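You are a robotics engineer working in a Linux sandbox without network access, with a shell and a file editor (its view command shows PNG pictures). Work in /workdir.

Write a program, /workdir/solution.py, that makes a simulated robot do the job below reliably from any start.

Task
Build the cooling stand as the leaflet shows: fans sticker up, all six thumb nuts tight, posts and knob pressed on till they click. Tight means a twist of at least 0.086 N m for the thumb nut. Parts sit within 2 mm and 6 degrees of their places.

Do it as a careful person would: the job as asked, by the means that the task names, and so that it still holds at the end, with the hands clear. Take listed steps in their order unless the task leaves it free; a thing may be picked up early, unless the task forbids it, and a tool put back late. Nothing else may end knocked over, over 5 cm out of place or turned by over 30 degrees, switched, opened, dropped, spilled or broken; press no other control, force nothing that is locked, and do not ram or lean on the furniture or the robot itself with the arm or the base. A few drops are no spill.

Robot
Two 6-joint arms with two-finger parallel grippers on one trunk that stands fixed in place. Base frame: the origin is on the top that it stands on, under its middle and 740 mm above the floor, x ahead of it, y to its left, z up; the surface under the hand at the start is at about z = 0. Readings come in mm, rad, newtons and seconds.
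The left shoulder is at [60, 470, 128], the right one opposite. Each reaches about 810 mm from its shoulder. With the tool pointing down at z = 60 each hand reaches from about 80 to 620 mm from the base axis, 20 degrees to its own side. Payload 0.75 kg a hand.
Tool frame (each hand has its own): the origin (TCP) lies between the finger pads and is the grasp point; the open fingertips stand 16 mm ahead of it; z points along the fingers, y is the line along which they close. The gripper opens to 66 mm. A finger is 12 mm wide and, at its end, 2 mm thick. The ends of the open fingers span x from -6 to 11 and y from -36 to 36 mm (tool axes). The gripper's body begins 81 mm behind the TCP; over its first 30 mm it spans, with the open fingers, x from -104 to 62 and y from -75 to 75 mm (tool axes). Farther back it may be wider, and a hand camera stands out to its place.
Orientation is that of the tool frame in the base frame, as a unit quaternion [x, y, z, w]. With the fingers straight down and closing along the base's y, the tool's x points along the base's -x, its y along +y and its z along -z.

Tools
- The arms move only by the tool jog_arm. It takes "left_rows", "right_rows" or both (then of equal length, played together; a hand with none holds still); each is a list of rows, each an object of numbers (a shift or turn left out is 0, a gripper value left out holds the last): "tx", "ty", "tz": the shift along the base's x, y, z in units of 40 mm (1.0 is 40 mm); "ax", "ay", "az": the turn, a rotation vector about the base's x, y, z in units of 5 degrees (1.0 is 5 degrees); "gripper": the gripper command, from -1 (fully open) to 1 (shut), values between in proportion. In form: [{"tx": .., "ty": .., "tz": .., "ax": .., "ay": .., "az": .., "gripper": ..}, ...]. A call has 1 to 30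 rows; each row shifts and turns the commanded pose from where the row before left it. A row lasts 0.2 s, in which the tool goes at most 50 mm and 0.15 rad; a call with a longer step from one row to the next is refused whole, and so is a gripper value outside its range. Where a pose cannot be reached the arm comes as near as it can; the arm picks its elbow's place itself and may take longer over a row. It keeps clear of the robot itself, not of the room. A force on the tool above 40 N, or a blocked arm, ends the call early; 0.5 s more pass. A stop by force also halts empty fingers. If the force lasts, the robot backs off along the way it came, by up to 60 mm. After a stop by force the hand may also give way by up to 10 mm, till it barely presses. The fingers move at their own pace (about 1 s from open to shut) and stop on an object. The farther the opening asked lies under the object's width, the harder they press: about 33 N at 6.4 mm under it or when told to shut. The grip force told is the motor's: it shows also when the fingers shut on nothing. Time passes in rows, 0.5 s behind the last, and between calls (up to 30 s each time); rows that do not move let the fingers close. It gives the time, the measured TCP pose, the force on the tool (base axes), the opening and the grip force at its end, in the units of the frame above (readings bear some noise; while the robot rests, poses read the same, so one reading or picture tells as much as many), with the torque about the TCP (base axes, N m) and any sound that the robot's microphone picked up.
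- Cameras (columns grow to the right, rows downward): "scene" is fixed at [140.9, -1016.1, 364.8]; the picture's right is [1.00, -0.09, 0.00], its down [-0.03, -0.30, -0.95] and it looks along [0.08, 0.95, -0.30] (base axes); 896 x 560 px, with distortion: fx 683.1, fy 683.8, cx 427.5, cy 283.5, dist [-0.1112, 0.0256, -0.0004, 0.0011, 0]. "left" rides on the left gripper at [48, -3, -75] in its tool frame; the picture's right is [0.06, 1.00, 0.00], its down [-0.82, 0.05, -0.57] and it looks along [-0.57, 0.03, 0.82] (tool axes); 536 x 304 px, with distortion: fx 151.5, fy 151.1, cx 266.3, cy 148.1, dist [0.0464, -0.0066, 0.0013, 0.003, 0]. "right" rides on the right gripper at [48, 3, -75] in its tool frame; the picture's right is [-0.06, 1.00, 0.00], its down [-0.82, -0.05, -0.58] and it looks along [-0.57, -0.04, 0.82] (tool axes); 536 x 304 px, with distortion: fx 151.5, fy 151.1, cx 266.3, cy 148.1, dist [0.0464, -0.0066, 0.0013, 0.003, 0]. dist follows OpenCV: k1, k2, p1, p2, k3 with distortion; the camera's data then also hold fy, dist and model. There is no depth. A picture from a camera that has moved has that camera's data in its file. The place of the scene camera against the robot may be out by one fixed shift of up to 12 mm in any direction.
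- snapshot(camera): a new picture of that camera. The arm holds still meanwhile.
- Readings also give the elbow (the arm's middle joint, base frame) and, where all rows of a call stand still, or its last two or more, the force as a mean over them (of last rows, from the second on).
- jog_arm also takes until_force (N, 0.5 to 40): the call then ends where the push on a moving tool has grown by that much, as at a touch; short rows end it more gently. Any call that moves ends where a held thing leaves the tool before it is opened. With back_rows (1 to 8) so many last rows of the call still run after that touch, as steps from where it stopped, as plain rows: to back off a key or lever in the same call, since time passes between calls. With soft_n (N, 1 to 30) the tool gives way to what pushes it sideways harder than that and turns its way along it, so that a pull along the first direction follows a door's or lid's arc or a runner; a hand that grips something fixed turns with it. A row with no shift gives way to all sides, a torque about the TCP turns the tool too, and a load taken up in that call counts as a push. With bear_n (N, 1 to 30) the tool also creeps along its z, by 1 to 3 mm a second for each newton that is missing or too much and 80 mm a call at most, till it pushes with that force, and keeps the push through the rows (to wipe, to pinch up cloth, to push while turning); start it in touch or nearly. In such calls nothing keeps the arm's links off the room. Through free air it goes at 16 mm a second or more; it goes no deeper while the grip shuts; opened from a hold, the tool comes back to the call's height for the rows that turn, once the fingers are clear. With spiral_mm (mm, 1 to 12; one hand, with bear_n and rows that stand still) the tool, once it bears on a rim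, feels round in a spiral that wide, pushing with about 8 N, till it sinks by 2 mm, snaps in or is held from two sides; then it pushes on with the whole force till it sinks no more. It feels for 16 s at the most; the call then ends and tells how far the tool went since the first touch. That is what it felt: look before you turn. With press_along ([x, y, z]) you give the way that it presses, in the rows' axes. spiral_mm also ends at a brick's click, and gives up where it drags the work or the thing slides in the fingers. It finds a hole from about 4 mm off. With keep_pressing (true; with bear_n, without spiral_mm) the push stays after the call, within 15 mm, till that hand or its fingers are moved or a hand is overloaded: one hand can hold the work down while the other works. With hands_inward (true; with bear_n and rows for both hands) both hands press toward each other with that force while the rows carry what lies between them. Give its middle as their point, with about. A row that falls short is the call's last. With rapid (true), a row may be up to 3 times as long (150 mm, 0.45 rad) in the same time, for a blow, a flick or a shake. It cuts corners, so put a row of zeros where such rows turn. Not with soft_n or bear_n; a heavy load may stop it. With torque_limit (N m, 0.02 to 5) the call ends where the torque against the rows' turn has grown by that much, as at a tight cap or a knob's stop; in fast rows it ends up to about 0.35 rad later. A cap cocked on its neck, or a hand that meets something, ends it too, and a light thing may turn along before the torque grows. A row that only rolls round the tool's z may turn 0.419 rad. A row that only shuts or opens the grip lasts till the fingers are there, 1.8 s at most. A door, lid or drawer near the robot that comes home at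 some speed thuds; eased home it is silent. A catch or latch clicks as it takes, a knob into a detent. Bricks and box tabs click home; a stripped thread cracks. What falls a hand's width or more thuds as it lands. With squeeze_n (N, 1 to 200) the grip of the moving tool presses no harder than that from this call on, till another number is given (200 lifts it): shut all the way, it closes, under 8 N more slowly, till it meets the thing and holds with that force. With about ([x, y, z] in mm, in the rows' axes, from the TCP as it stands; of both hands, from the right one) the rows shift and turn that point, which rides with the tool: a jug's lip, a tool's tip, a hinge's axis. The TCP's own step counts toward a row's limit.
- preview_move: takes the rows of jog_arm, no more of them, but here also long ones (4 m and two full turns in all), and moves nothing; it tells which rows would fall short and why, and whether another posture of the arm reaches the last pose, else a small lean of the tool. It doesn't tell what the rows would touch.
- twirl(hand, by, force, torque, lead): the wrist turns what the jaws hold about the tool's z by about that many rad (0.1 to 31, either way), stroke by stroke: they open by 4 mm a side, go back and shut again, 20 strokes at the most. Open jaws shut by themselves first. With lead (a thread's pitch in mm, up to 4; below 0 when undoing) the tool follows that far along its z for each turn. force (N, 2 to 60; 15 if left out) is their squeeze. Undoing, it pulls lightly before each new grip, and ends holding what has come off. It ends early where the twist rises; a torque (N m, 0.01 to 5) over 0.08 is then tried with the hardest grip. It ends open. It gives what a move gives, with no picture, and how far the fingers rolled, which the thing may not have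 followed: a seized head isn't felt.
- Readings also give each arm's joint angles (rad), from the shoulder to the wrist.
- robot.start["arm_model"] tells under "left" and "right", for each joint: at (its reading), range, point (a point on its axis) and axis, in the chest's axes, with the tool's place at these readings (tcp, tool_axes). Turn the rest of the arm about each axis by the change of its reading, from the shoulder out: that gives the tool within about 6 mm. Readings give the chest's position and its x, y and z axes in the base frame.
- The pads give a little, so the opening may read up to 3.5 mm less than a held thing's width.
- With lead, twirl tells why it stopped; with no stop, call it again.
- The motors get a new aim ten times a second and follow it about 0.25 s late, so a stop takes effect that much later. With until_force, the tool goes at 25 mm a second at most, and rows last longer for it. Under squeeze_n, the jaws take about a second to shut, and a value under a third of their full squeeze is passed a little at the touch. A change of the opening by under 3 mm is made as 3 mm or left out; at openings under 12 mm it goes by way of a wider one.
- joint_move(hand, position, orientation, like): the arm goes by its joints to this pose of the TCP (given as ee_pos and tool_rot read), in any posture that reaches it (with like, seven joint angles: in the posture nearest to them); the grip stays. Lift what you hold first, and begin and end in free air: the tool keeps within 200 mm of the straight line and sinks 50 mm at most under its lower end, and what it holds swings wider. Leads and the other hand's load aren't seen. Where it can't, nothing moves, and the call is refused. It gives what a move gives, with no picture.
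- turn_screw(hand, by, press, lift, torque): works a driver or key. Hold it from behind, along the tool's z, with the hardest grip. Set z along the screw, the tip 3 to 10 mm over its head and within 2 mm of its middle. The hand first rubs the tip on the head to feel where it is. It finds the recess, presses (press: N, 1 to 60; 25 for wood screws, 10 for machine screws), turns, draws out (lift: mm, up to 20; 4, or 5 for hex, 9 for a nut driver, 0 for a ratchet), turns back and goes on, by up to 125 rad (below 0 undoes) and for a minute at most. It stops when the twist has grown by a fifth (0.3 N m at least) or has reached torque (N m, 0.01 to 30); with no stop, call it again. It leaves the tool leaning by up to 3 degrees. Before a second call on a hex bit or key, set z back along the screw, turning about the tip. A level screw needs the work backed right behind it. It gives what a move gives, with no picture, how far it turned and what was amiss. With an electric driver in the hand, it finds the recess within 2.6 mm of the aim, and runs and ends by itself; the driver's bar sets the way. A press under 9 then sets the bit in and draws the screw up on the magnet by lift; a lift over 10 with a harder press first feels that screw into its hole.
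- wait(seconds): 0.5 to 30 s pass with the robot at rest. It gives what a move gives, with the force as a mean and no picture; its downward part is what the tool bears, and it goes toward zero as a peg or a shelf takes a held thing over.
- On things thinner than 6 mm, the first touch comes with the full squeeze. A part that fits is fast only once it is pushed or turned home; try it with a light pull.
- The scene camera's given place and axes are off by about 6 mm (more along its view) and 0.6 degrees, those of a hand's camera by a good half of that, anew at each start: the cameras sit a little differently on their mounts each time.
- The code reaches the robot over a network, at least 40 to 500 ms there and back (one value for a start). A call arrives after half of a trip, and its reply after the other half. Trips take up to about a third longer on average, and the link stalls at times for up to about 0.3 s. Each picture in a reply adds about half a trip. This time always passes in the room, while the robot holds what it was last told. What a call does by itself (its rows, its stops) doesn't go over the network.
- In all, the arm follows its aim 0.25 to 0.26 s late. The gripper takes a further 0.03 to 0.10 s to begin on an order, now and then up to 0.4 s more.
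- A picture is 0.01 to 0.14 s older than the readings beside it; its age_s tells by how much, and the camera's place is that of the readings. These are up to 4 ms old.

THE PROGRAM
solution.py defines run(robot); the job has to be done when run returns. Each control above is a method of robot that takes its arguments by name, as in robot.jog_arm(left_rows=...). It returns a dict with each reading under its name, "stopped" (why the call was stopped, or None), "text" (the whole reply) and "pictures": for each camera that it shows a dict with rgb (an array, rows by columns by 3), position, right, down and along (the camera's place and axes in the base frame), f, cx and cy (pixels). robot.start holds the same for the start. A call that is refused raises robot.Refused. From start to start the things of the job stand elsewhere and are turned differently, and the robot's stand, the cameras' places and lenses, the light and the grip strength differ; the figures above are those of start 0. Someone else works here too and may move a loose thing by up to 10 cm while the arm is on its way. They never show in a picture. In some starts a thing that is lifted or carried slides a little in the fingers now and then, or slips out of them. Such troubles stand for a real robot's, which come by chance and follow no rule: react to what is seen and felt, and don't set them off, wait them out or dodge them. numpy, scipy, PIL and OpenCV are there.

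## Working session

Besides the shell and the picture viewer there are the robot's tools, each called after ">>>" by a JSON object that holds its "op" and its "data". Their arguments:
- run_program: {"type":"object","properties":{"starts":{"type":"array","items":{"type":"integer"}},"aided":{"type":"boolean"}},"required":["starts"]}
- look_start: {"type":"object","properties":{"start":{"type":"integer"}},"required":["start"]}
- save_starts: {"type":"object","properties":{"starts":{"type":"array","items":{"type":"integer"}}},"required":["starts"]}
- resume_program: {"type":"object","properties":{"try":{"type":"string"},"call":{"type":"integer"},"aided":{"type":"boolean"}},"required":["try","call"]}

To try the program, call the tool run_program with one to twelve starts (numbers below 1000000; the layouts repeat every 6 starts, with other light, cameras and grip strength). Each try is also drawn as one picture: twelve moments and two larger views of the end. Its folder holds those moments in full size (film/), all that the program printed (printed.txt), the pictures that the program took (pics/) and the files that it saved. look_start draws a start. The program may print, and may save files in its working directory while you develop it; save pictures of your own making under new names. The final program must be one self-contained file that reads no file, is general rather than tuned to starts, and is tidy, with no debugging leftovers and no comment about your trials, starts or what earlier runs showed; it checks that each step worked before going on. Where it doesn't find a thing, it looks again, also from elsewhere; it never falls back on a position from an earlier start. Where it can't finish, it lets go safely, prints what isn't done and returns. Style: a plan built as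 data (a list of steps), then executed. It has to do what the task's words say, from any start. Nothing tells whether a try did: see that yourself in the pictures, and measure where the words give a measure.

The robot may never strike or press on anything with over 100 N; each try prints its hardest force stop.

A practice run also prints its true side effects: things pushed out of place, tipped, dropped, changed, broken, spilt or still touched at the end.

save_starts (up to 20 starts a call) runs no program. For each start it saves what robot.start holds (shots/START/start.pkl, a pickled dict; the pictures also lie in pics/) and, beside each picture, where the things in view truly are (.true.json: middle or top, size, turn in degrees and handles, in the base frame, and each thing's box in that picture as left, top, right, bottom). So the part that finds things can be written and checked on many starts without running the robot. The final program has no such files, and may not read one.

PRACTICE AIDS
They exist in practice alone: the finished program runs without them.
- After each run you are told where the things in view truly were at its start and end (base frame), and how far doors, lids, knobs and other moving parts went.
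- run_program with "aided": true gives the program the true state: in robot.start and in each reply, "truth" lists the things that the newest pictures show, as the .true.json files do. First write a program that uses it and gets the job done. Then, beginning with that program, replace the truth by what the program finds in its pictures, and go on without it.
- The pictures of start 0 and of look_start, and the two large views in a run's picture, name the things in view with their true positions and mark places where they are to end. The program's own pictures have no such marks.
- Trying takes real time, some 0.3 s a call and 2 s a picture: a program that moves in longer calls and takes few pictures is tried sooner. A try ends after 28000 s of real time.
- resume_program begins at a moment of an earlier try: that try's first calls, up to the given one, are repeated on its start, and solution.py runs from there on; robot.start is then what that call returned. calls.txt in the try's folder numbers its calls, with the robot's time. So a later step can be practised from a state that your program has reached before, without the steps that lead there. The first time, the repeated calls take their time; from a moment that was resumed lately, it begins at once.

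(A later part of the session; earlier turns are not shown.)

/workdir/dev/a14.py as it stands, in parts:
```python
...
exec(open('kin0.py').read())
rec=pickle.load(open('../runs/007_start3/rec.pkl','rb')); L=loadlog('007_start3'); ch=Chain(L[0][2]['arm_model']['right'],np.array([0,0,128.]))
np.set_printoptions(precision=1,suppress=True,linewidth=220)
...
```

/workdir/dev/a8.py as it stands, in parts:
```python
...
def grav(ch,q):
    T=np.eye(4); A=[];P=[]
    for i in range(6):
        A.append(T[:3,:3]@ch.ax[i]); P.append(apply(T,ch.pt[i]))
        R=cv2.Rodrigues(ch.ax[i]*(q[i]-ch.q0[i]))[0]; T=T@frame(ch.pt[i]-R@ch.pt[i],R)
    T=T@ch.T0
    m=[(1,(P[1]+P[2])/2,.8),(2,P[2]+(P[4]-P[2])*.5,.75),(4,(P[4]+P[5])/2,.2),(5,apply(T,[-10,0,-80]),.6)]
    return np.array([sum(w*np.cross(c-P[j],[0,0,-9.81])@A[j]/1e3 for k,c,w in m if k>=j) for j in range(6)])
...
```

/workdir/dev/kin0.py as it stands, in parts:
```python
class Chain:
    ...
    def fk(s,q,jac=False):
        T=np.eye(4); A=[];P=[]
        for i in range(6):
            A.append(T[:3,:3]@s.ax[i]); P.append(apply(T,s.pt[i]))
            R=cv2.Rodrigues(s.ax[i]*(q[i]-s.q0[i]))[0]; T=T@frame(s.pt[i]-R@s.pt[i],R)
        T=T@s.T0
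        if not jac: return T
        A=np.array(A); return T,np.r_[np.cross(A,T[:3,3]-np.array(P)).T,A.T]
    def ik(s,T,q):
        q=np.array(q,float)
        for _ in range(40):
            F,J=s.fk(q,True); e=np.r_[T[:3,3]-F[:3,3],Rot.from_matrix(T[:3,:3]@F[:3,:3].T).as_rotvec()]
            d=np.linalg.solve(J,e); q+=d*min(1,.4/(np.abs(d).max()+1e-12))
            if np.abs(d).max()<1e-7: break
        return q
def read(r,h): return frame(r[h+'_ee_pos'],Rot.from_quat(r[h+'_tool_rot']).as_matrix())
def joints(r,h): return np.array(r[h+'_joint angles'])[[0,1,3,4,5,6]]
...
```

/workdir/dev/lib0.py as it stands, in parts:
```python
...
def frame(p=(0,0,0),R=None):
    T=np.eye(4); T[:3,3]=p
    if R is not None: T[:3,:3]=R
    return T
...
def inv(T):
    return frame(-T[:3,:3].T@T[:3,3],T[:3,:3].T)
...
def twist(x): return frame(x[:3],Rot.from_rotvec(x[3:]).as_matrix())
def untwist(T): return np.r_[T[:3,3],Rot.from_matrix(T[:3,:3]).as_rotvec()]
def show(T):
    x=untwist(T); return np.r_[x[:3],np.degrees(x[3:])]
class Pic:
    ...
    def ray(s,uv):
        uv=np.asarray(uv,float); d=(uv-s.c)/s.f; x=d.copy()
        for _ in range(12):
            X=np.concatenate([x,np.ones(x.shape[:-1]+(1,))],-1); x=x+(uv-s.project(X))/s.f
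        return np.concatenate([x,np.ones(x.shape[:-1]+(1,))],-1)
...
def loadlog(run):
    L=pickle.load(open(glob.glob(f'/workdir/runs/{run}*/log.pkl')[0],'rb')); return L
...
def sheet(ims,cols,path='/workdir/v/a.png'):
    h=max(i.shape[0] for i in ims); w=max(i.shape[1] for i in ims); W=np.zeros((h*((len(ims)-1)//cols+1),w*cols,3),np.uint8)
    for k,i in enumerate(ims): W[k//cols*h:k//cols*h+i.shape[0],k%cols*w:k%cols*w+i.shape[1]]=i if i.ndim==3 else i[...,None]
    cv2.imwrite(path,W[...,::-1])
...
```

```bash
cd /workdir; cat dev/e3.py dev/a10.py dev/a11.py
```

```text
def run(robot):
    g=Rig(robot); h='right'; ch=g.ch[h]
    X=np.zeros((6,2)); X[:,1]=np.array([4,15,7,4,4,4])*1e-3; P=np.array([np.diag([.01**2,.003**2])]*6); rec=[]
    now=lambda: ch.ik(read(g.r,h),joints(g.r,h))
    def follow(qs,hold,tag):
        q0=now(); prev=q0; aims=[]; s=np.zeros(6); run_=np.zeros(6)
        for q in qs:
            dq=q-prev; sn=np.where(np.abs(dq)>2e-4,np.sign(dq),s); run_=np.where(sn==s,run_,0)+np.abs(dq); s=sn
            aims.append(q+X[:,0]+s*X[:,1]); prev=q
        peak=aims[-1]; g.path(h,aims+[peak]*hold+[qs[-1]+X[:,0]],tag=tag); q1=now()
        P[:,0,0]+=(.01*np.abs(qs[-1]-q0).max())**2+.0005**2
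        for j in range(6):
            if s[j]:
                Hh=np.array([1,s[j]]); inn=peak[j]-q1[j]-Hh@X[j]; K=P[j]@Hh/(Hh@P[j]@Hh+.0015**2); X[j]+=K*inn; P[j]-=np.outer(K,Hh@P[j])
        rec.append(dict(tag=tag,q0=q0,q1=q1,want=qs[-1],peak=peak,s=s,run=run_,X=X.copy(),hold=hold))
    try:
        g.goto('left',down((330,330,250)))
        g.goto(h,down((300,-300,200)))
        rng=np.random.default_rng(1)
        for k in range(30):
            hold=1+k%3
            T=down((rng.uniform(150,400),rng.uniform(-350,-80),rng.uniform(105,125)),rng.uniform(-30,30),0,0); q=now(); qt=ch.ik(T,q)
            n=int(np.ceil(np.abs(qt-q).max()/.06)); follow([q+(qt-q)*(i+1)/n for i in range(n)],hold,('go',k,0,T))
            for it in range(1,7):
                q=now(); F,J=ch.fk(q,True); d=qt-q
                d[np.abs(d)<np.array([3,4,3,3,3,3])*(1e-3 if it<3 else 1.7e-3)]=0; d[3:5]=0
                e=T[:2,3]-F[:2,3]-J[:2]@d
                d[3:5]=np.linalg.solve(J[:2,3:5],e); d[np.abs(d)<.8e-3]=0
                if not d.any(): break
                follow([q+d],hold,('fine',k,it,T))
                if np.linalg.norm(T[:2,3]-read(g.r,h)[:2,3])<.25 and it>1: break
            a=read(g.r,h); g.call('wait',seconds=1.5); b=read(g.r,h); q=now(); q[1]+=.018
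            follow([q],hold,('sink',k,0,T)); print(k,hold,it,(a-T)[:3,3],'creep',(b-a)[:3,3],'sink',(read(g.r,h)-ch.fk(q))[:3,3],X[:,1]*1e3)
    finally: g.save(); pickle.dump(rec,open('rec.pkl','wb'))
from lib0 import *
O0=rounded(145,70,0,10,6,5); V=np.vstack([circle(i*75,15,0,23,36,-1) for i in (-1,0,1)])
def model(g,T,kind):
    cam=inv(T)[:3,3]; N=O0[:,3:]; rho=g[0]; P=O0[:,:3].copy()
    C=P-rho*N-[0,0,rho]; a=((C-cam)*N).sum(1); h=cam[2]; l=np.hypot(a,h)
    if kind==0: P=C+rho*(h/l)[:,None]*N+rho*(a/l)[:,None]*[0,0,1]
    else: P=np.where((a>h)[:,None],P-rho*N,P-[0,0,rho])
    P=P+g[5]*N
    v=V[:,:3]+[g[1],g[2],0]-g[3]*V[:,3:]; v[:,0]+=np.repeat([-1,0,1],36)*g[6]
    return np.r_[P,v],np.r_[a/h,np.ones(len(V))]
R={}
for s in (0,1,4):
    out,B,st=pickle.load(open(f'cal{s}.pkl','rb')); p=Pic(st['pictures']['right'])
    O=[o for i,o in enumerate(out) if o['w']>115 and (o['tag']==('cal',) or i%8==0)]
    for kind,nx in ((0,5),(1,5),(0,7)):
        x=np.r_[1,0,0,0,0,0,0.]; Ts=[o['T'].copy() for o in O]
        def res(x,T,i): return ((i['q']-p.project(apply(T,model(x,T,kind)[0])))*i['n']).sum(1)-x[4]
        for it in range(6):
            H=np.eye(nx)*1e-6;b=np.zeros(nx); keep=[]; rr=[]; aa=[]
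            for T,o in zip(Ts,O):
                i=o['info']; r=res(x,T,i); a=model(x,T,kind)[1]; ok=i['ok']&(a>0); w=ok/(1+(r/.3)**2)**2; rr.append(r[ok]); k=i['ok']&(np.abs(r)<1)&(np.arange(len(r))<len(O0)); aa.append(np.c_[a,r][k])
                Jx=np.stack([(r-res(x+np.eye(len(x))[k]*1e-5,T,i))/1e-5 for k in range(nx)],1)
                Jt=np.stack([(r-res(x,T@twist(e*1e-5),i))/1e-5 for e in np.eye(6)],1)
                A=np.linalg.inv(Jt.T@(Jt*w[:,None])); C=Jt.T@(Jx*w[:,None]); g=Jt.T@(w*r)
                H+=Jx.T@(Jx*w[:,None])-C.T@A@C; b+=Jx.T@(w*r)-C.T@A@g; keep.append((A,C,g))
            d=np.linalg.solve(H,b); x[:nx]+=d
            Ts=[T@twist(A@(g-C@d)) for T,(A,C,g) in zip(Ts,keep)]
        aa=np.vstack(aa)
        print(s,kind,np.median(np.abs(np.concatenate(rr))).round(4),x,np.array([np.median(aa[(aa[:,0]>l)&(aa[:,0]<l+.2),1]) for l in np.arange(-.4,1.4,.2)]))
        if (kind,nx)==(0,5): R[s]=[(Pic(dict(st['pictures']['right'],rgb=o['rgb'])),T) for o,T in zip(O,Ts)]
pickle.dump(R,open('a10.pkl','wb'))
ims=[]
for z in (0,10,36):
    A=[]
    for s in R:
        for p,T in R[s]:
            r=rectify(p,T,-150,150,-75,75,.2,z).astype(np.float32); r[r.sum(2)==0]=np.nan
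            A.append((r/np.nanpercentile(r[::5,::5],80)).mean(2).astype(np.float16))
    m=np.nanpercentile(np.array(A[::2]).astype(np.float32),65,axis=0) if 0 else np.nanmedian(np.array(A[::2]),axis=0)
    ims.append(np.clip(np.nan_to_num(m)*200,0,255).astype(np.uint8))
sheet(ims[:2],1)
from lib0 import *
from scipy.optimize import least_squares
exec(open('kin0.py').read())
src=open('a8.py').read(); exec(src[src.index('def grav'):src.index('for s in')])
R=pickle.load(open('a10.pkl','rb'))
for s in (0,1,4):
    out,B,st=pickle.load(open(f'cal{s}.pkl','rb')); ch=Chain(st['arm_model']['right'],np.array([0,0,128.]))
    O=[o for i,o in enumerate(out) if o['w']>115 and (o['tag']==('cal',) or i%8==0)]
    X=inv(read(st,'right'))@Pic(st['pictures']['right']).T
    X=frame(X[:3,3],X[:3,:3])@twist(np.mean([untwist(inv(X)@inv(read(o['r'],'right'))@o['cam']) for o in out[:56]],0))
    Q=np.array([ch.ik(o['cam']@inv(X),joints(o['r'],'right')) for o in O]); G=np.array([grav(ch,q) for q in Q])
    for mode in (0,1,2):
        def res(x):
            r=[]; Bx=B@twist(np.r_[x[12:15],0,0,0] if mode<2 else np.r_[x[12:15],x[22:24],0])
            for q,g,(p,T) in zip(Q,G,R[s]):
                C=ch.fk(q+x[:6]+(x[15:21]*g if mode else 0))@twist(x[6:12])@X
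                r.append(show(inv(C@inv(X))@Bx@inv(T)@inv(X)))
            return np.r_[(np.array(r)/[.3,.3,.3,.1,.1,.1]).ravel(),x[:6]/.1,x[6:9]/10,x[9:12]/.02,x[12:15]/20,x[15:]/.03]
        f=least_squares(res,np.zeros(24),x_scale=np.r_[[.01]*6,[1]*3,[.01]*3,[1]*3,[.01]*9],loss='soft_l1',max_nfev=15); x=f.x
        r=f.fun[:6*len(O)].reshape(-1,6)*[.3,.3,.3,.1,.1,.1]
        print(s,mode,'rms',r.std(0))
        if mode: print('    dq',np.degrees(x[:6]),'X',x[6:9],np.degrees(x[9:12]),'B',x[12:15],np.degrees(x[22:24]),'c',x[15:21]*1e3)
# side views of studs and pegs
ims=[]
for (x,y,zmax) in ((-20,-5,44),(20,35,44),(0,-50,20),(127,-52,20),(-127,-52,20),(127,52,20)):
    A=[]
    for s in R:
        for p,T in R[s]:
            c=inv(T)[:3,3]; d=np.array([x,y])-c[:2]; l=np.linalg.norm(d)
            if l/c[2]<.45 or np.hypot(l,c[2])>260: continue
            e=np.array([-d[1],d[0],0])/l; U,Z=np.meshgrid(np.arange(-10,10,.1),np.arange(44,-4,-.1))
            uv=p.project(apply(T,np.array([x,y,0])+U[...,None]*e+Z[...,None]*[0,0,1]))
            r=sample(p.gray,uv)
            if r.min()>0 and np.median(r)>90: A.append(r/np.median(r))
    print(len(A))
    if A: ims.append(np.clip(np.median(A,0)*170,0,255).astype(np.uint8))
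sheet(ims,6)
```

View /workdir/start0/pics/000_scene.png

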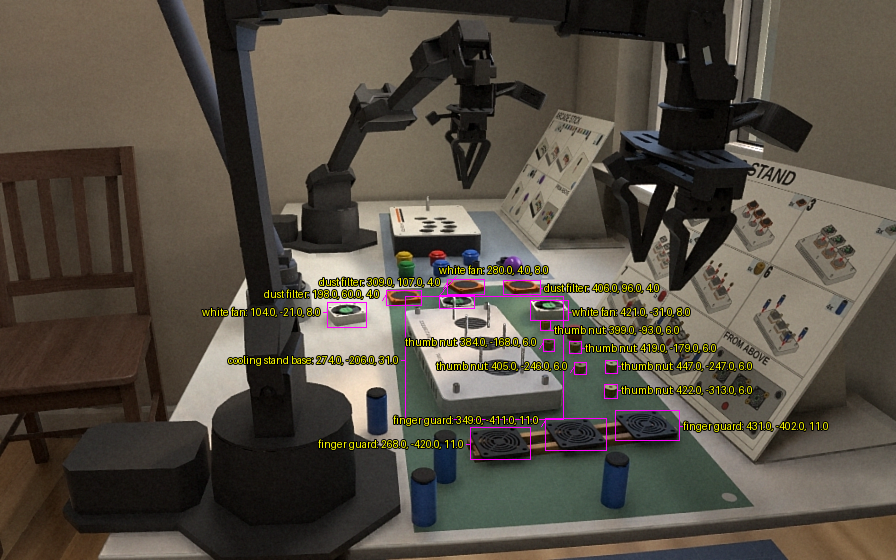

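```bash
cd /workdir; cat dev/a8.py; cat dev/e2.py; python3 -c "
import json
d=json.load(open('shots/0/pics/000_scene.true.json')) if 0 else None
import glob
print(glob.glob('shots/0/*'),glob.glob('shots/0/pics/*'))
"; cat shots/0/pics/000_scene.true.json | head -c 1500
```

```text
from lib0 import *
from scipy.optimize import least_squares
exec(open('kin0.py').read())
def grav(ch,q):
    T=np.eye(4); A=[];P=[]
    for i in range(6):
        A.append(T[:3,:3]@ch.ax[i]); P.append(apply(T,ch.pt[i]))
        R=cv2.Rodrigues(ch.ax[i]*(q[i]-ch.q0[i]))[0]; T=T@frame(ch.pt[i]-R@ch.pt[i],R)
    T=T@ch.T0
    m=[(1,(P[1]+P[2])/2,.8),(2,P[2]+(P[4]-P[2])*.5,.75),(4,(P[4]+P[5])/2,.2),(5,apply(T,[-10,0,-80]),.6)]
    return np.array([sum(w*np.cross(c-P[j],[0,0,-9.81])@A[j]/1e3 for k,c,w in m if k>=j) for j in range(6)])
for s in (0,1,4):
    out,B,st=pickle.load(open(f'cal{s}.pkl','rb')); ch=Chain(st['arm_model']['right'],np.array([0,0,128.]))
    X=inv(read(st,'right'))@Pic(st['pictures']['right']).T
    O=[o for i,o in enumerate(out) if o['w']>115 and (o['tag']==('cal',) or i%8==0)]
    for src in ('cam','ee'):
      Q=np.array([ch.ik(o['cam']@inv(X) if src=='cam' else read(o['r'],'right'),joints(o['r'],'right')) for o in O])
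      G=np.array([grav(ch,q) for q in Q])
      for mode in (0,1,2):
        def res(x):
            r=[]; Bx=B@twist(np.r_[x[12:15],0,0,0] if mode<2 else np.r_[x[12:15],x[22:24],0])
            for q,g,o in zip(Q,G,O):
                C=ch.fk(q+x[:6]+(x[15:21]*g if mode else 0))@twist(x[6:12])@X
                E=inv(C@inv(X))@Bx@inv(o['T'])@inv(X)
                r.append(show(E))
            return np.r_[(np.array(r)/[.3,.3,.3,.1,.1,.1]).ravel(),x[:6]/.1,x[6:9]/3,x[9:12]/.02,x[12:15]/20,x[15:]/.03]
        f=least_squares(res,np.zeros(24),x_scale=np.r_[[.01]*6,[1]*3,[.01]*3,[1]*3,[.01]*9],loss='soft_l1'); x=f.x
        r=f.fun[:6*len(O)].reshape(-1,6)*[.3,.3,.3,.1,.1,.1]
        print(s,src,mode,'rms',r.std(0))
        if src=='ee' and mode: print('    dq',np.degrees(x[:6]),'X',x[6:9],np.degrees(x[9:12]),'B',x[12:15],np.degrees(x[22:24]),'c',x[15:21]*1e3)
def run(robot):
    g=Rig(robot); h='right'; ch=g.ch[h]
    try:
        g.goto('left',down((330,330,250)))
        g.goto(h,down((300,-300,200)))
        g.goto(h,down((285,-206,130),0,3,3))
        for k in range(12): g.path(h,[g.qc[h]],tag=('zero',))
        for k in range(30): g.goto(h,down((285,-206,130-k-1),0,3,3),tag=('down',))
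        for k in range(30): g.goto(h,down((285,-206+.3*k+.3,100),0,3,3),tag=('side',))
        d=np.array([5,17,5,5,5,5])*1e-3; rng=np.random.default_rng(1)
        for rep in (1,2):
          for k in range(8):
            T=down((285+rng.uniform(-20,20),-206+rng.uniform(-20,20),110+rng.uniform(-10,10)),0,3,3); q=ch.ik(T,g.qc[h])
            g.goto(h,T,tag=('go',))
            for it in range(3):
                g.path(h,[q+d*a*(-1)**i for i,a in enumerate(np.linspace(3,.75,8)) for _ in range(rep)]+[q],tag=('dither',rep,k,it))
    finally: g.save()
['shots/0/start.pkl', 'shots/0/pics'] ['shots/0/pics/000_scene.png', 'shots/0/pics/000_left.json', 'shots/0/pics/000_left.png', 'shots/0/pics/000_scene.json', 'shots/0/pics/000_scene.true.json', 'shots/0/pics/000_right.true.json', 'shots/0/pics/000_right.png', 'shots/0/pics/000_left.true.json', 'shots/0/pics/000_right.json']
{"time_s": 0.0, "things": [{"name": "cooling stand base", "centre": [274.0, -206.0, 31.0], "size": [290.0, 140.0, 62.0], "yaw": -85.0, "tilt": 0, "foot_top_z": [0.0, 62.0], "box": [405, 296, 563, 419]}, {"name": "dust filter", "centre": [198.0, 60.0, 4.0], "size": [50.0, 50.0, 8.0], "yaw": -81.0, "tilt": 0, "foot_top_z": [0.0, 8.0], "box": [386, 290, 421, 305]}, {"name": "white fan", "centre": [104.0, -21.0, 8.0], "size": [50.0, 50.0, 15.0], "yaw": -71.0, "tilt": 0, "foot_top_z": [0.0, 15.0], "box": [327, 302, 366, 327]}, {"name": "finger guard", "centre": [268.0, -420.0, 11.0], "size": [50.0, 50.0, 3.0], "yaw": -84.0, "tilt": 0, "foot_top_z": [9.0, 12.0], "box": [470, 427, 530, 459]}, {"name": "dust filter", "centre": [309.0, 107.0, 4.0], "size": [50.0, 50.0, 8.0], "yaw": -69.0, "tilt": 0, "foot_top_z": [0.0, 8.0], "box": [447, 279, 484, 294]}, {"name": "white fan", "centre": [280.0, 4.0, 8.0], "size": [50.0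, 50.0, 15.0], "yaw": -89.0, "tilt": 0, "foot_top_z": [0.0, 15.0], "box": [439, 295, 474, 308]}, {"name": "finger guard", "centre": [349.0, -411.0, 11.0], "size": [50.0, 50.0, 3.0], "yaw": -84.0, "tilt": 0, "foot_top_z": [9.0, 12.0], "box": [545, 418, 606, 450]}, {"name": "dust filter", "centre": [406.0, 96.0, 4.0], "size": [50.0, 50.0, 8.0], "yaw": -80.0, "tilt": 0, "foot_top_z": [0.0, 8.0], "box": [503, 280, 540, 294]}, {"name": "white fan", "centre": [421.0, -31.0, 8.0], "size": [50.0, 50.0, 15.0], "yaw": -92.0, "tilt": 0, "foot_top_z": [0.0, 15.0], "box": [530, 300, 5
```

```bash
cd /workdir/dev; cat > a16.py <<'E'
from lib0 import *
R=pickle.load(open('a10.pkl','rb'))
sheet([cv2.resize(R[0][i][0].rgb,None,fx=1.5,fy=1.5,interpolation=cv2.INTER_CUBIC) for i in (3,20)]+[cv2.resize(R[s][i][0].rgb,None,fx=1.5,fy=1.5,interpolation=cv2.INTER_CUBIC) for s,i in ((1,10),(4,30))],2)
E
python3 a16.py
```

```text
(no output)
```

View /workdir/v/a.png

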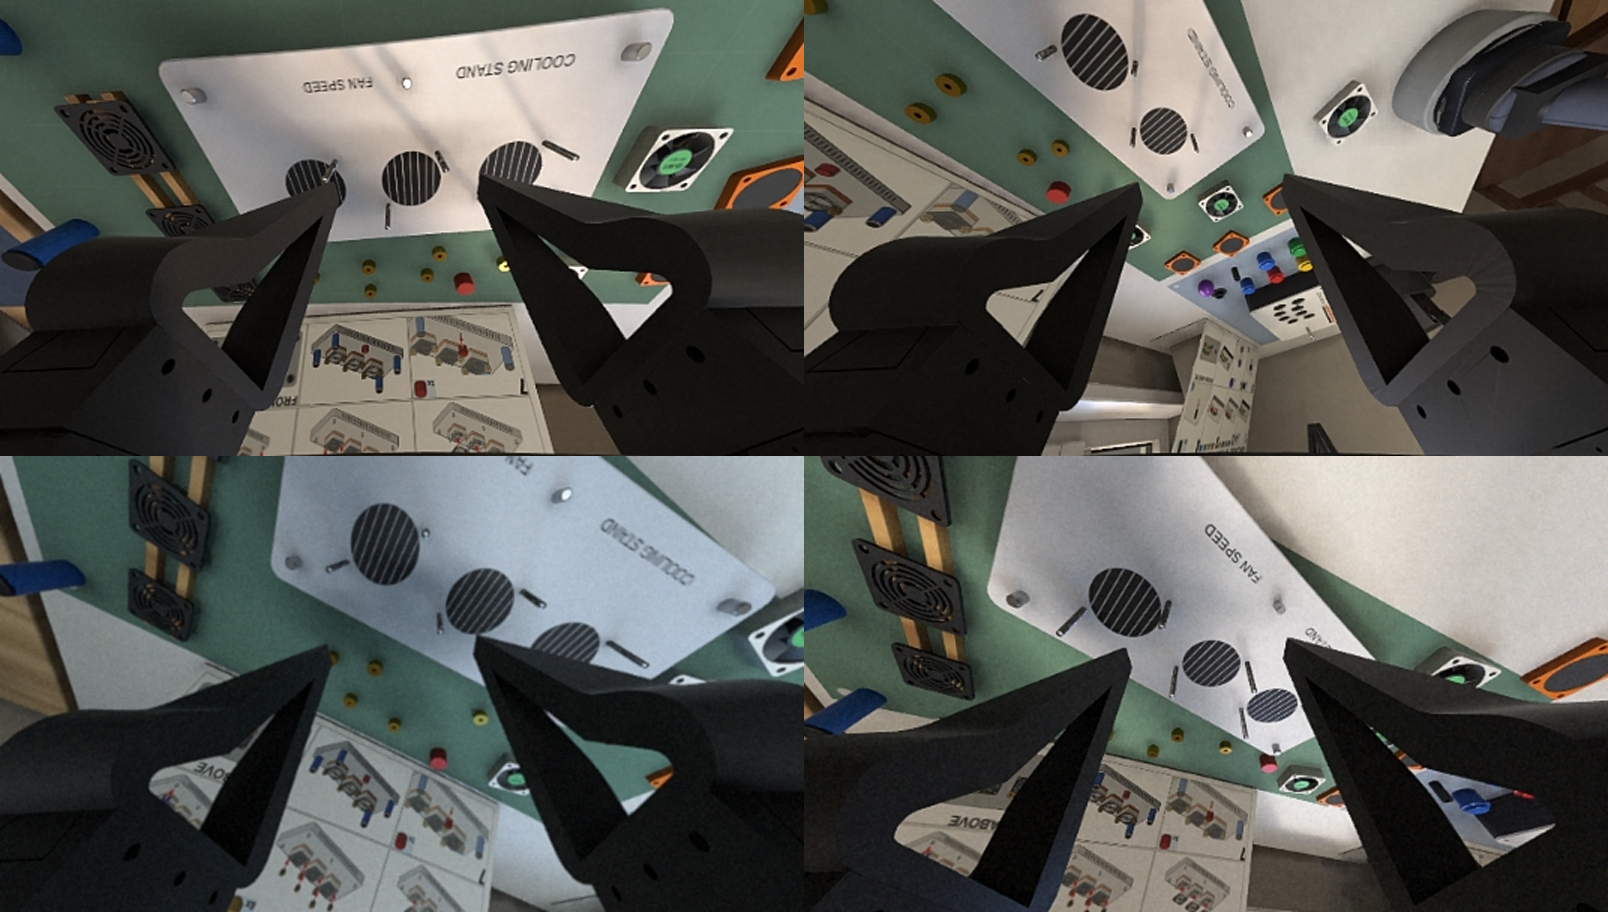

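```bash
cd /workdir/dev; cat > a17.py <<'E'
from lib0 import *
from scipy.optimize import least_squares
exec(open('kin0.py').read())
src=open('a8.py').read(); exec(src[src.index('def grav'):src.index('for s in')])
R=pickle.load(open('a10.pkl','rb'))
tips={0:[(222.2,120.9),(225.5,133.0),(319.8,115.4),(317.8,127.8)],1:[(217.3,124.9),(220.9,137.3),(317.3,118.6),(315.2,131.6)]}
for s in (0,1,4):
    out,B,st=pickle.load(open(f'cal{s}.pkl','rb')); ch=Chain(st['arm_model']['right'],np.array([0,0,128.]))
    O=[o for i,o in enumerate(out) if o['w']>115 and (o['tag']==('cal',) or i%8==0)]
    X=inv(read(st,'right'))@Pic(st['pictures']['right']).T
    X=frame(X[:3,3],X[:3,:3])@twist(np.mean([untwist(inv(X)@inv(read(o['r'],'right'))@o['cam']) for o in out[:56]],0))
    Q=np.array([ch.ik(o['cam']@inv(X),joints(o['r'],'right')) for o in O]); G=np.array([grav(ch,q) for q in Q])
    print(s,'X',show(X),'B',show(B),len(O))
    for mode in (0,1):
        def res(x):
            r=[]; Bx=B@twist(np.r_[x[12:14],0,0,0,0] if mode<1 else np.r_[x[12:15],x[22:24],0])
            for q,g,(p,T) in zip(Q,G,R[s]):
                C=ch.fk(q+x[:6]+x[15:21]*g)@X@twist(x[6:12])
                r.append(show(inv(C@inv(X))@Bx@inv(T)@inv(X)))
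            return np.r_[(np.array(r)/[.3,.3,.3,.1,.1,.1]).ravel(),x[:6]/.1,x[6:9]/10,x[9:12]/.01,x[12:15]/20,x[15:]/.03]
        f=least_squares(res,np.zeros(24),x_scale=np.r_[[.01]*6,[1]*3,[.01]*3,[1]*3,[.01]*9],loss='soft_l1',max_nfev=15); x=f.x
        r=f.fun[:6*len(O)].reshape(-1,6)*[.3,.3,.3,.1,.1,.1]
        print('  ',mode,'rms',r.std(0),'dq',np.degrees(x[:6]),'\n      X',x[6:9],np.degrees(x[9:12]),'B',x[12:15],np.degrees(x[22:24]),'c',x[15:21]*1e3)
        if s in tips:
            E=X@twist(x[6:12]); d=R[s][0][0].ray(np.array(tips[s]))@E[:3,:3].T; P=E[:3,3]+d*((16-E[2,3])/d[:,2])[:,None]; print('      tips at z=16',P[:,:2].ravel())
    print('G',G.mean(0),G.std(0))
m=st['arm_model']['right']; print(m['range'],m['axis'],m['point'],m['at']); print({k:v for k,v in st.items() if k not in('arm_model','pictures','text','truth')}); print({k:v for k,v in st['pictures']['right'].items() if k!='rgb'})
E
python3 a17.py
```

```text
0 X [ 47.689   2.444 -74.17  -26.81  -28.587  90.201] B [ 274. -206.   26.    0.    0.  -85.] 42
   0 rms [0.417 0.363 0.478 0.09  0.1   0.084] dq [-1.589 -0.443  1.183  4.478 -0.955 -3.946] 
      X [-4.884  0.849 -5.697] [ 0.102  1.268 -1.662] B [-3.752  3.484  0.   ] [0. 0.] c [ 0.    -0.413 -3.884  7.455  7.84   0.537]
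      tips at z=16 [  7.207 -33.316  -2.215 -32.768   9.501  32.138   0.323  32.431]
   1 rms [0.371 0.373 0.397 0.08  0.1   0.069] dq [-1.54  -0.717  1.029  4.339 -0.747 -4.472] 
      X [-4.38   1.122 -6.345] [ 0.077  0.918 -1.15 ] B [-3.433  4.016  2.634] [ 0.237 -0.004] c [-0.    -0.118 -3.856 -0.603  5.014  1.671]
      tips at z=16 [  7.302 -33.493  -2.197 -33.045   8.896  32.468  -0.355  32.664]
G [ 0.     4.373  3.358  0.037  0.035 -0.001] [0.    1.025 0.127 0.076 0.093 0.007]
1 X [ 48.312   3.003 -74.222 -26.962 -28.508  90.236] B [ 258. -204.   26.    0.    0.  -87.] 39
   0 rms [0.383 0.388 0.298 0.126 0.142 0.054] dq [ 0.081  0.04   0.532 -1.827  2.038 -1.999] 
      X [ 0.02  -2.517 -2.58 ] [ 0.276 -0.128 -0.113] B [ 2.64  -5.547 -0.   ] [0. 0.] c [ 0.    -0.365 -1.868  9.816  9.314  9.429]
      tips at z=16 [  9.208 -31.83   -0.321 -31.677   9.748  33.152   0.321  33.025]
   1 rms [0.337 0.329 0.251 0.086 0.124 0.051] dq [ 0.044 -0.864  0.524 -1.784  2.298 -2.047] 
      X [-0.097 -0.86  -5.209] [ 0.276 -0.095 -0.09 ] B [ 1.102 -4.3    9.711] [0.584 0.758] c [-0.    -0.401 -3.201 -5.772  1.618 12.973]
      tips at z=16 [  7.924 -33.066  -1.928 -32.907   8.461  34.134  -1.29   34.003]
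G [0.    4.475 3.365 0.032 0.036 0.   ] [0.    1.109 0.124 0.079 0.092 0.007]
4 X [ 48.471   2.873 -74.146 -26.931 -28.561  90.137] B [ 248. -216.   26.   -0.   -0. -105.] 35
   0 rms [0.609 0.374 0.491 0.162 0.133 0.09 ] dq [-1.031  0.105  0.18   5.113  2.553 -0.625] 
      X [-0.42  -5.099  3.519] [-0.064 -0.074 -0.058] B [ -4.513 -12.927  -0.   ] [0. 0.] c [ -0.     -0.43   -2.094   0.874   0.471 -16.469]
   1 rms [0.434 0.337 0.316 0.093 0.15  0.049] dq [-0.871 -0.382  0.239  4.759  2.882 -0.357] 
      X [-0.395 -3.875  1.367] [-0.164 -0.077 -0.057] B [ -4.606 -11.449   5.955] [0.575 0.177] c [ 0.    -0.175 -3.644 -6.213 -6.022 -7.971]
G [ 0.     4.424  3.347  0.032  0.025 -0.001] [0.    1.123 0.129 0.078 0.098 0.007]
[[-3.05433, 3.05433], [-1.81514, 1.22173], [0.0, 0.0], [0.03491, 3.10669], [-3.05433, 3.05433], [-1.8326, 2.19911], [-3.05433, 3.05433]] [[0.0, 0.0, 1.0], [-0.29, 0.957, 0.0], [0.0, 0.0, 0.0], [-0.29, 0.957, 0.0], [0.9419, 0.2854, 0.1771], [-0.2895, 0.9572, -0.0031], [-0.0068, -0.0053, -1.0]] [[60.0, -470.0, -48.0], [60.0, -470.0, 0.0], [60.0, -470.0, 0.0], [72.9, -466.1, 305.6], [261.3, -409.0, 341.0], [355.4, -380.5, 358.7], [354.7, -381.0, 254.0]] [0.29426, -0.15202, 0.0, 1.54479, -0.00314, 1.75685, 0.29007]
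{'stopped': None, 't': 0.0, 'left_ee_pos': [396.4, 470.8, 284.5], 'left_tool_rot': [0.001, 1.0, 0.001, -0.005], 'left_wrist_force': [0.7, 0.3, -0.3], 'left_moment': [0.03, 0.02, 0.02], 'left_gripper_width': 66.0, 'left_grip_force': 0.0, 'left_joint angles': [0.0, -0.054, 0.0, 1.447, -0.002, 1.759, -0.003], 'left_elbow': [102.9, 469.9, 430.9], 'right_ee_pos': [354.3, -381.6, 287.0], 'right_tool_rot': [-0.002, 1.0, -0.003, -0.003], 'right_wrist_force': [-0.6, -0.1, 0.4], 'right_moment': [-0.02, 0.0, -0.02], 'right_gripper_width': 66.0, 'right_grip_force': 0.1, 'right_joint angles': [0.295, -0.152, 0.0, 1.545, -0.003, 1.758, 0.29], 'right_elbow': [73.0, -465.9, 434.0], 'chest position': [0.0, -0.1, 128.0], 'chest axes': [[1.0, 0.0004, 0.0], [-0.0004, 1.0, 0.0], [0.0, 0.0, 1.0]]}
{'position': array([ 306.2, -378.3,  361.4]), 'right': array([ 0.056,  0.999, -0.005]), 'down': array([ 0.82 , -0.043,  0.571]), 'along': array([ 0.57 , -0.036, -0.821]), 'f': 151.5, 'cx': 266.3, 'cy': 148.1, 'fy': 151.1, 'dist': array([ 0.046, -0.007,  0.001,  0.003,  0.   ]), 'model': 'radial', 'age_s': 0.032}
```

```bash
cd /workdir/dev; cat > a18.py <<'E'
from lib0 import *
exec(open('kin0.py').read())
src=open('a8.py').read(); exec(src[src.index('def grav'):src.index('for s in')])
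for run in ('006_start2','006_start3','007_start3'):
    try: rec=pickle.load(open(f'/workdir/runs/{run}/rec.pkl','rb'))
    except Exception as e: print(e); continue
    st=loadlog(run)[0][2]; ch=Chain(st['arm_model']['right'],np.array([0,0,128.]))
    G=np.array([grav(ch,r['q1']) for r in rec]); S=np.array([r['s'] for r in rec]); D=np.array([r['peak']-r['q1'] for r in rec])*1e3
    for j in range(6):
        k=S[:,j]!=0; g=G[k,j]; A=np.c_[np.ones(k.sum()),g,S[k,j],S[k,j]*np.abs(g)]
        if j in (0,3,4,5): A=A[:,[0,2]]
        c=np.linalg.lstsq(A,D[k,j],rcond=None)[0]; print(run,j,k.sum(),c,(D[k,j]-A@c).std().round(2),'g',g.min().round(2),g.max().round(2))
for s in range(6):
    T={}
    for c in ('scene','left','right'):
        for t in json.load(open(f'/workdir/shots/{s}/pics/000_{c}.true.json'))['things']: T[(t['name'],)+tuple(t['centre'])]=t
    print(s,'; '.join(f"{k[0].split()[-1]} {k[1]:.0f},{k[2]:.0f}"+(f"[{np.hypot(k[1]-60,k[2]+470):.0f}]" if np.hypot(k[1]-60,k[2]+470)>560 else '') for k in sorted(T)))
E
python3 a18.py
```

```text
[Errno 2] No such file or directory: '/workdir/runs/006_start2/rec.pkl'
[Errno 2] No such file or directory: '/workdir/runs/006_start3/rec.pkl'
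007_start3 0 50 [-1.688  4.116] 3.11 g 0.0 0.0
007_start3 1 79 [16.288 -4.057  8.016  1.736] 2.58 g 1.7 7.03
007_start3 2 60 [ 90.696 -30.391 -17.18    8.024] 3.68 g 3.16 3.42
007_start3 3 141 [4.441 4.426] 4.6 g -0.01 0.06
007_start3 4 133 [-0.698  5.58 ] 5.13 g -0.01 0.07
007_start3 5 67 [-4.192  3.608] 5.24 g -0.0 0.0
0 base 274,-206; filter 198,60; filter 309,107[628]; filter 406,96[663]; guard 268,-420; guard 349,-411; guard 431,-402; nut 384,-168; nut 399,-93; nut 405,-246; nut 419,-179; nut 422,-313; nut 447,-247; fan 104,-21; fan 280,4; fan 421,-31[568]
1 base 258,-204; filter 95,-29; filter 212,108[598]; filter 308,114[634]; guard 269,-416; guard 351,-425; guard 432,-434; nut 312,1; nut 367,-115; nut 377,-239; nut 393,-282; nut 431,-243; nut 434,-184; fan 179,-5; fan 256,-3; fan 414,-20[573]
2 base 224,-214; filter 226,117[610]; filter 306,90[612]; filter 398,94[658]; guard 251,-436; guard 333,-435; guard 415,-433; nut 390,-130; nut 403,-256; nut 406,-192; nut 409,-315; nut 435,-149; nut 452,-238; fan 169,-1; fan 280,-3; fan 402,0[581]
3 base 241,-199; filter 115,-49; filter 203,118[605]; filter 472,73[682]; guard 179,-389; guard 260,-395; guard 342,-402; nut 345,-140; nut 347,-268; nut 351,-187; nut 395,-208; nut 403,-90; nut 415,-300; fan 110,-134; fan 275,5; fan 387,-6[568]
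4 base 248,-216; filter 151,81; filter 297,93[611]; filter 435,99[681]; guard 222,-420; guard 304,-425; guard 386,-431; nut 386,-289; nut 386,-138; nut 388,-203; nut 419,-331; nut 422,-281; nut 434,-220; fan 202,-13; fan 279,3; fan 412,1[588]
5 base 224,-209; filter 226,123[616]; filter 296,97[614]; filter 382,123[675]; guard 261,-418; guard 343,-418; guard 425,-418; nut 371,-240; nut 377,-118; nut 400,-47; nut 402,-284; nut 425,-213; nut 427,-353; fan 145,2; fan 313,-8; fan 429,4[601]
```

```bash
cd /workdir/dev; cat > a19.py <<'E'
from lib0 import *
from scipy.optimize import least_squares
exec(open('kin0.py').read())
src=open('a8.py').read(); exec(src[src.index('def grav'):src.index('for s in')])
R=pickle.load(open('a10.pkl','rb'))
tips={0:[(222.2,120.9),(225.5,133.0),(319.8,115.4),(317.8,127.8)],1:[(217.3,124.9),(220.9,137.3),(317.3,118.6),(315.2,131.6)]}
for s in (0,1,4):
    out,B,st=pickle.load(open(f'cal{s}.pkl','rb')); ch=Chain(st['arm_model']['right'],np.array([0,0,128.]))
    O=[o for i,o in enumerate(out) if o['w']>115 and (o['tag']==('cal',) or i%8==0)]
    X=inv(read(st,'right'))@Pic(st['pictures']['right']).T
    X=frame(X[:3,3],X[:3,:3])@twist(np.mean([untwist(inv(X)@inv(read(o['r'],'right'))@o['cam']) for o in out[:56]],0))
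    Q=np.array([ch.ik(o['cam']@inv(X),joints(o['r'],'right')) for o in O]); G=np.array([grav(ch,q) for q in Q]); G-=G.mean(0); Qc=Q-Q.mean(0)
    B=B.copy(); B[2,3]=28
    print(s,'Qstd',Q.std(0))
    for mode in ('base','gain','quad','quadB'):
        def res(x):
            r=[]; Bx=B@twist(np.r_[x[12:14],0,0,0,0] if mode!='quadB' else np.r_[x[12:15],x[22:24],0])
            for q,qc,g,(p,T) in zip(Q,Qc,G,R[s]):
                C=ch.fk(q+x[:6]+x[15:21]*g+(mode!='base')*x[24:30]*qc+(mode[:4]=='quad')*x[30:36]*qc**2)@X@twist(x[6:12])
                r.append(show(inv(C@inv(X))@Bx@inv(T)@inv(X)))
            return np.r_[(np.array(r)/[.3,.3,.3,.1,.1,.1]).ravel(),x[:6]/.1,x[6:9]/10,x[9:12]/.01,x[12:15]/20,x[15:]/.03]
        f=least_squares(res,np.zeros(36),x_scale=np.r_[[.01]*6,[1]*3,[.01]*3,[1]*3,[.01]*21],loss='soft_l1',max_nfev=12); x=f.x
        r=f.fun[:6*len(O)].reshape(-1,6)*[.3,.3,.3,.1,.1,.1]
        print('  ',mode,'rms',r.std(0),'dq',np.degrees(x[:6]).round(1),'X',x[6:9].round(1),np.degrees(x[9:12]).round(2),'B',x[14].round(1),np.degrees(x[22:24]).round(2),'\n      c',(x[15:21]*1e3).round(1),'gain',(x[24:30]*1e3).round(1),'quad',(x[30:]*1e3).round(1))
        if s in tips:
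            E=X@twist(x[6:12]); d=R[s][0][0].ray(np.array(tips[s]))@E[:3,:3].T; P=E[:3,3]+d*((16-E[2,3])/d[:,2])[:,None]; print('      tips at z=16',P[:,:2].ravel().round(1))
E
python3 a19.py
```

```text
0 Qstd [0.166 0.18  0.258 0.106 0.206 0.631]
   base rms [0.412 0.391 0.473 0.12  0.13  0.076] dq [-1.5 -0.7  0.3  4.3 -0.7 -3.8] X [-5.   1.3 -6.3] [ 0.25  1.38 -1.6 ] B -0.0 [0. 0.] 
      c [-0.  -0.1 -5.1  5.8 14.   1.9] gain [0. 0. 0. 0. 0. 0.] quad [0. 0. 0. 0. 0. 0.]
      tips at z=16 [  7.2 -33.4  -2.3 -32.8   9.5  32.6   0.2  32.9]
   gain rms [0.377 0.421 0.531 0.224 0.228 0.123] dq [-1.3 -1.   0.4  4.  -0.5 -3.6] X [-5.1  0.9 -5.2] [ 0.55  1.51 -1.38] B -0.0 [-0. -0.] 
      c [ 0.   0.1 -7.   3.6  8.7  1.5] gain [ 1.   0.5 -4.  -3.2 -6.3 -2.4] quad [0. 0. 0. 0. 0. 0.]
      tips at z=16 [  8.1 -32.7  -1.2 -32.1  10.1  32.3   1.   32.5]
   quad rms [0.362 0.296 0.462 0.094 0.12  0.067] dq [-1.5 -0.8  0.5  4.4 -0.7 -3.8] X [-5.   1.2 -6.1] [ 0.13  1.3  -1.7 ] B -0.0 [0. 0.] 
      c [ 0.  -0.5 -7.1  2.   9.8  1.7] gain [-0.3  0.8 -4.3 -1.8 -3.2 -0.6] quad [ 0.3 -4.7 -3.6  3.   4.7 -0.5]
      tips at z=16 [  7.  -33.6  -2.5 -33.    9.3  32.2   0.1  32.5]
   quadB rms [0.398 0.63  0.54  0.147 0.187 0.089] dq [-1.3 -1.4  0.6  4.2 -0.3 -3.5] X [-4.7 -1.  -2.9] [ 0.11  1.31 -1.71] B -1.0 [ 0.2  -0.16] 
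      c [ 0.   2.1 -3.1  5.4  2.2  0.6] gain [  6.2  -1.2  -1.1  -5.3 -12.5  -0.3] quad [ 4.8 -3.4  3.3  1.4 -0.1 -0.3]
      tips at z=16 [  8.6 -32.   -0.4 -31.5  10.9  31.1   2.1  31.4]
1 Qstd [0.142 0.196 0.276 0.104 0.216 0.622]
   base rms [0.397 0.372 0.276 0.124 0.143 0.054] dq [ 0.1 -0.1  0.1 -1.8  2.2 -2. ] X [-0.3 -2.1 -3.6] [ 0.28 -0.12 -0.11] B -0.0 [0. 0.] 
      c [-0.  -0.2 -2.6  4.   8.8 14.9] gain [0. 0. 0. 0. 0. 0.] quad [0. 0. 0. 0. 0. 0.]
      tips at z=16 [  9.  -32.6  -0.6 -32.4   9.6  33.2   0.   33.1]
   gain rms [0.332 0.371 0.271 0.126 0.138 0.055] dq [ 0.1 -0.   0.1 -1.8  2.1 -1.6] X [-0.4 -1.5 -3.9] [ 0.3   0.11 -0.47] B 0.0 [-0. -0.] 
      c [-0.  -3.9  0.3 10.   5.   2.7] gain [-2.  20.1  0.3  7.2  0.7 -0.5] quad [0. 0. 0. 0. 0. 0.]
      tips at z=16 [  8.2 -32.6  -1.5 -32.3   9.2  33.6  -0.4  33.5]
   quad rms [0.465 0.434 0.287 0.121 0.132 0.064] dq [ 0.  -0.1  0.2 -1.8  2.  -1.9] X [-0.8 -2.  -4.6] [ 0.3  -0.04 -0.22] B 0.0 [ 0. -0.] 
      c [-0.  -6.9 -0.4 -2.3  8.9  6.9] gain [-5.4 36.1 -1.6 -6.4  2.1 -0.5] quad [ 7.8  2.7 -2.9  1.   2.6 -0.7]
      tips at z=16 [  9.  -33.3  -0.7 -33.1   9.7  33.1   0.1  33. ]
   quadB rms [0.489 0.636 0.33  0.111 0.147 0.067] dq [-0.1 -0.2 -0.1 -1.8  1.5 -1.2] X [-0.8 -1.9 -1.9] [ 0.33  0.36 -0.89] B -0.4 [0.52 0.62] 
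      c [ 0.  -1.8  4.  -0.5  2.  -0.1] gain [-5.5  1.9  3.   1.4  4.  -0.6] quad [ 0.9 -1.   0.7 -0.4  0.7 -1.3]
      tips at z=16 [  8.  -32.   -1.5 -31.7   9.6  32.8   0.2  32.8]
4 Qstd [0.139 0.199 0.282 0.109 0.216 0.55 ]
   base rms [1.354 1.213 0.446 0.253 0.181 0.104] dq [-2.   0.2 -0.   4.9  2.2 -1.1] X [-1.8 -1.2  1. ] [ 0.1   0.24 -0.46] B 0.0 [0. 0.] 
      c [ -0.   -1.1  -1.2 -10.1 -12.9   0.4] gain [0. 0. 0. 0. 0. 0.] quad [0. 0. 0. 0. 0. 0.]
   gain rms [1.106 1.256 0.53  0.251 0.186 0.11 ] dq [-2.   0.3  0.   5.   2.1 -1.1] X [-1.8 -1.   0.3] [ 0.04  0.28 -0.47] B 0.0 [0. 0.] 
      c [-0.  -3.7 -6.6 -5.4 -3.6  0.3] gain [-2.1  3.3 -8.2  9.6  2.2 -2.1] quad [0. 0. 0. 0. 0. 0.]
   quad rms [0.613 0.484 0.451 0.181 0.14  0.095] dq [-1.3  0.2 -0.3  5.   2.5 -0.7] X [-0.8 -3.4  1. ] [-0.05  0.14 -0.24] B 0.0 [-0.  0.] 
      c [-0.  -3.4 -3.6 -4.3 -4.3 -1.5] gain [-1.9  9.3 -3.6 11.5  2.6 -1.8] quad [-3.9 -0.9 -3.3 -1.2  4.8 -0.1]
   quadB rms [0.442 0.314 0.35  0.097 0.16  0.049] dq [-0.8 -0.6 -0.5  4.8  3.1 -0.3] X [-0.2 -3.8  0.8] [-0.18 -0.06 -0.03] B 5.9 [0.53 0.29] 
      c [  0.    1.5  -7.5   9.7  -3.5 -16.5] gain [ 0.7 -8.6 -0.7 11.4 -0.6 -1.2] quad [-0.5 10.8 -8.6  0.5  2.9  0.5]
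```

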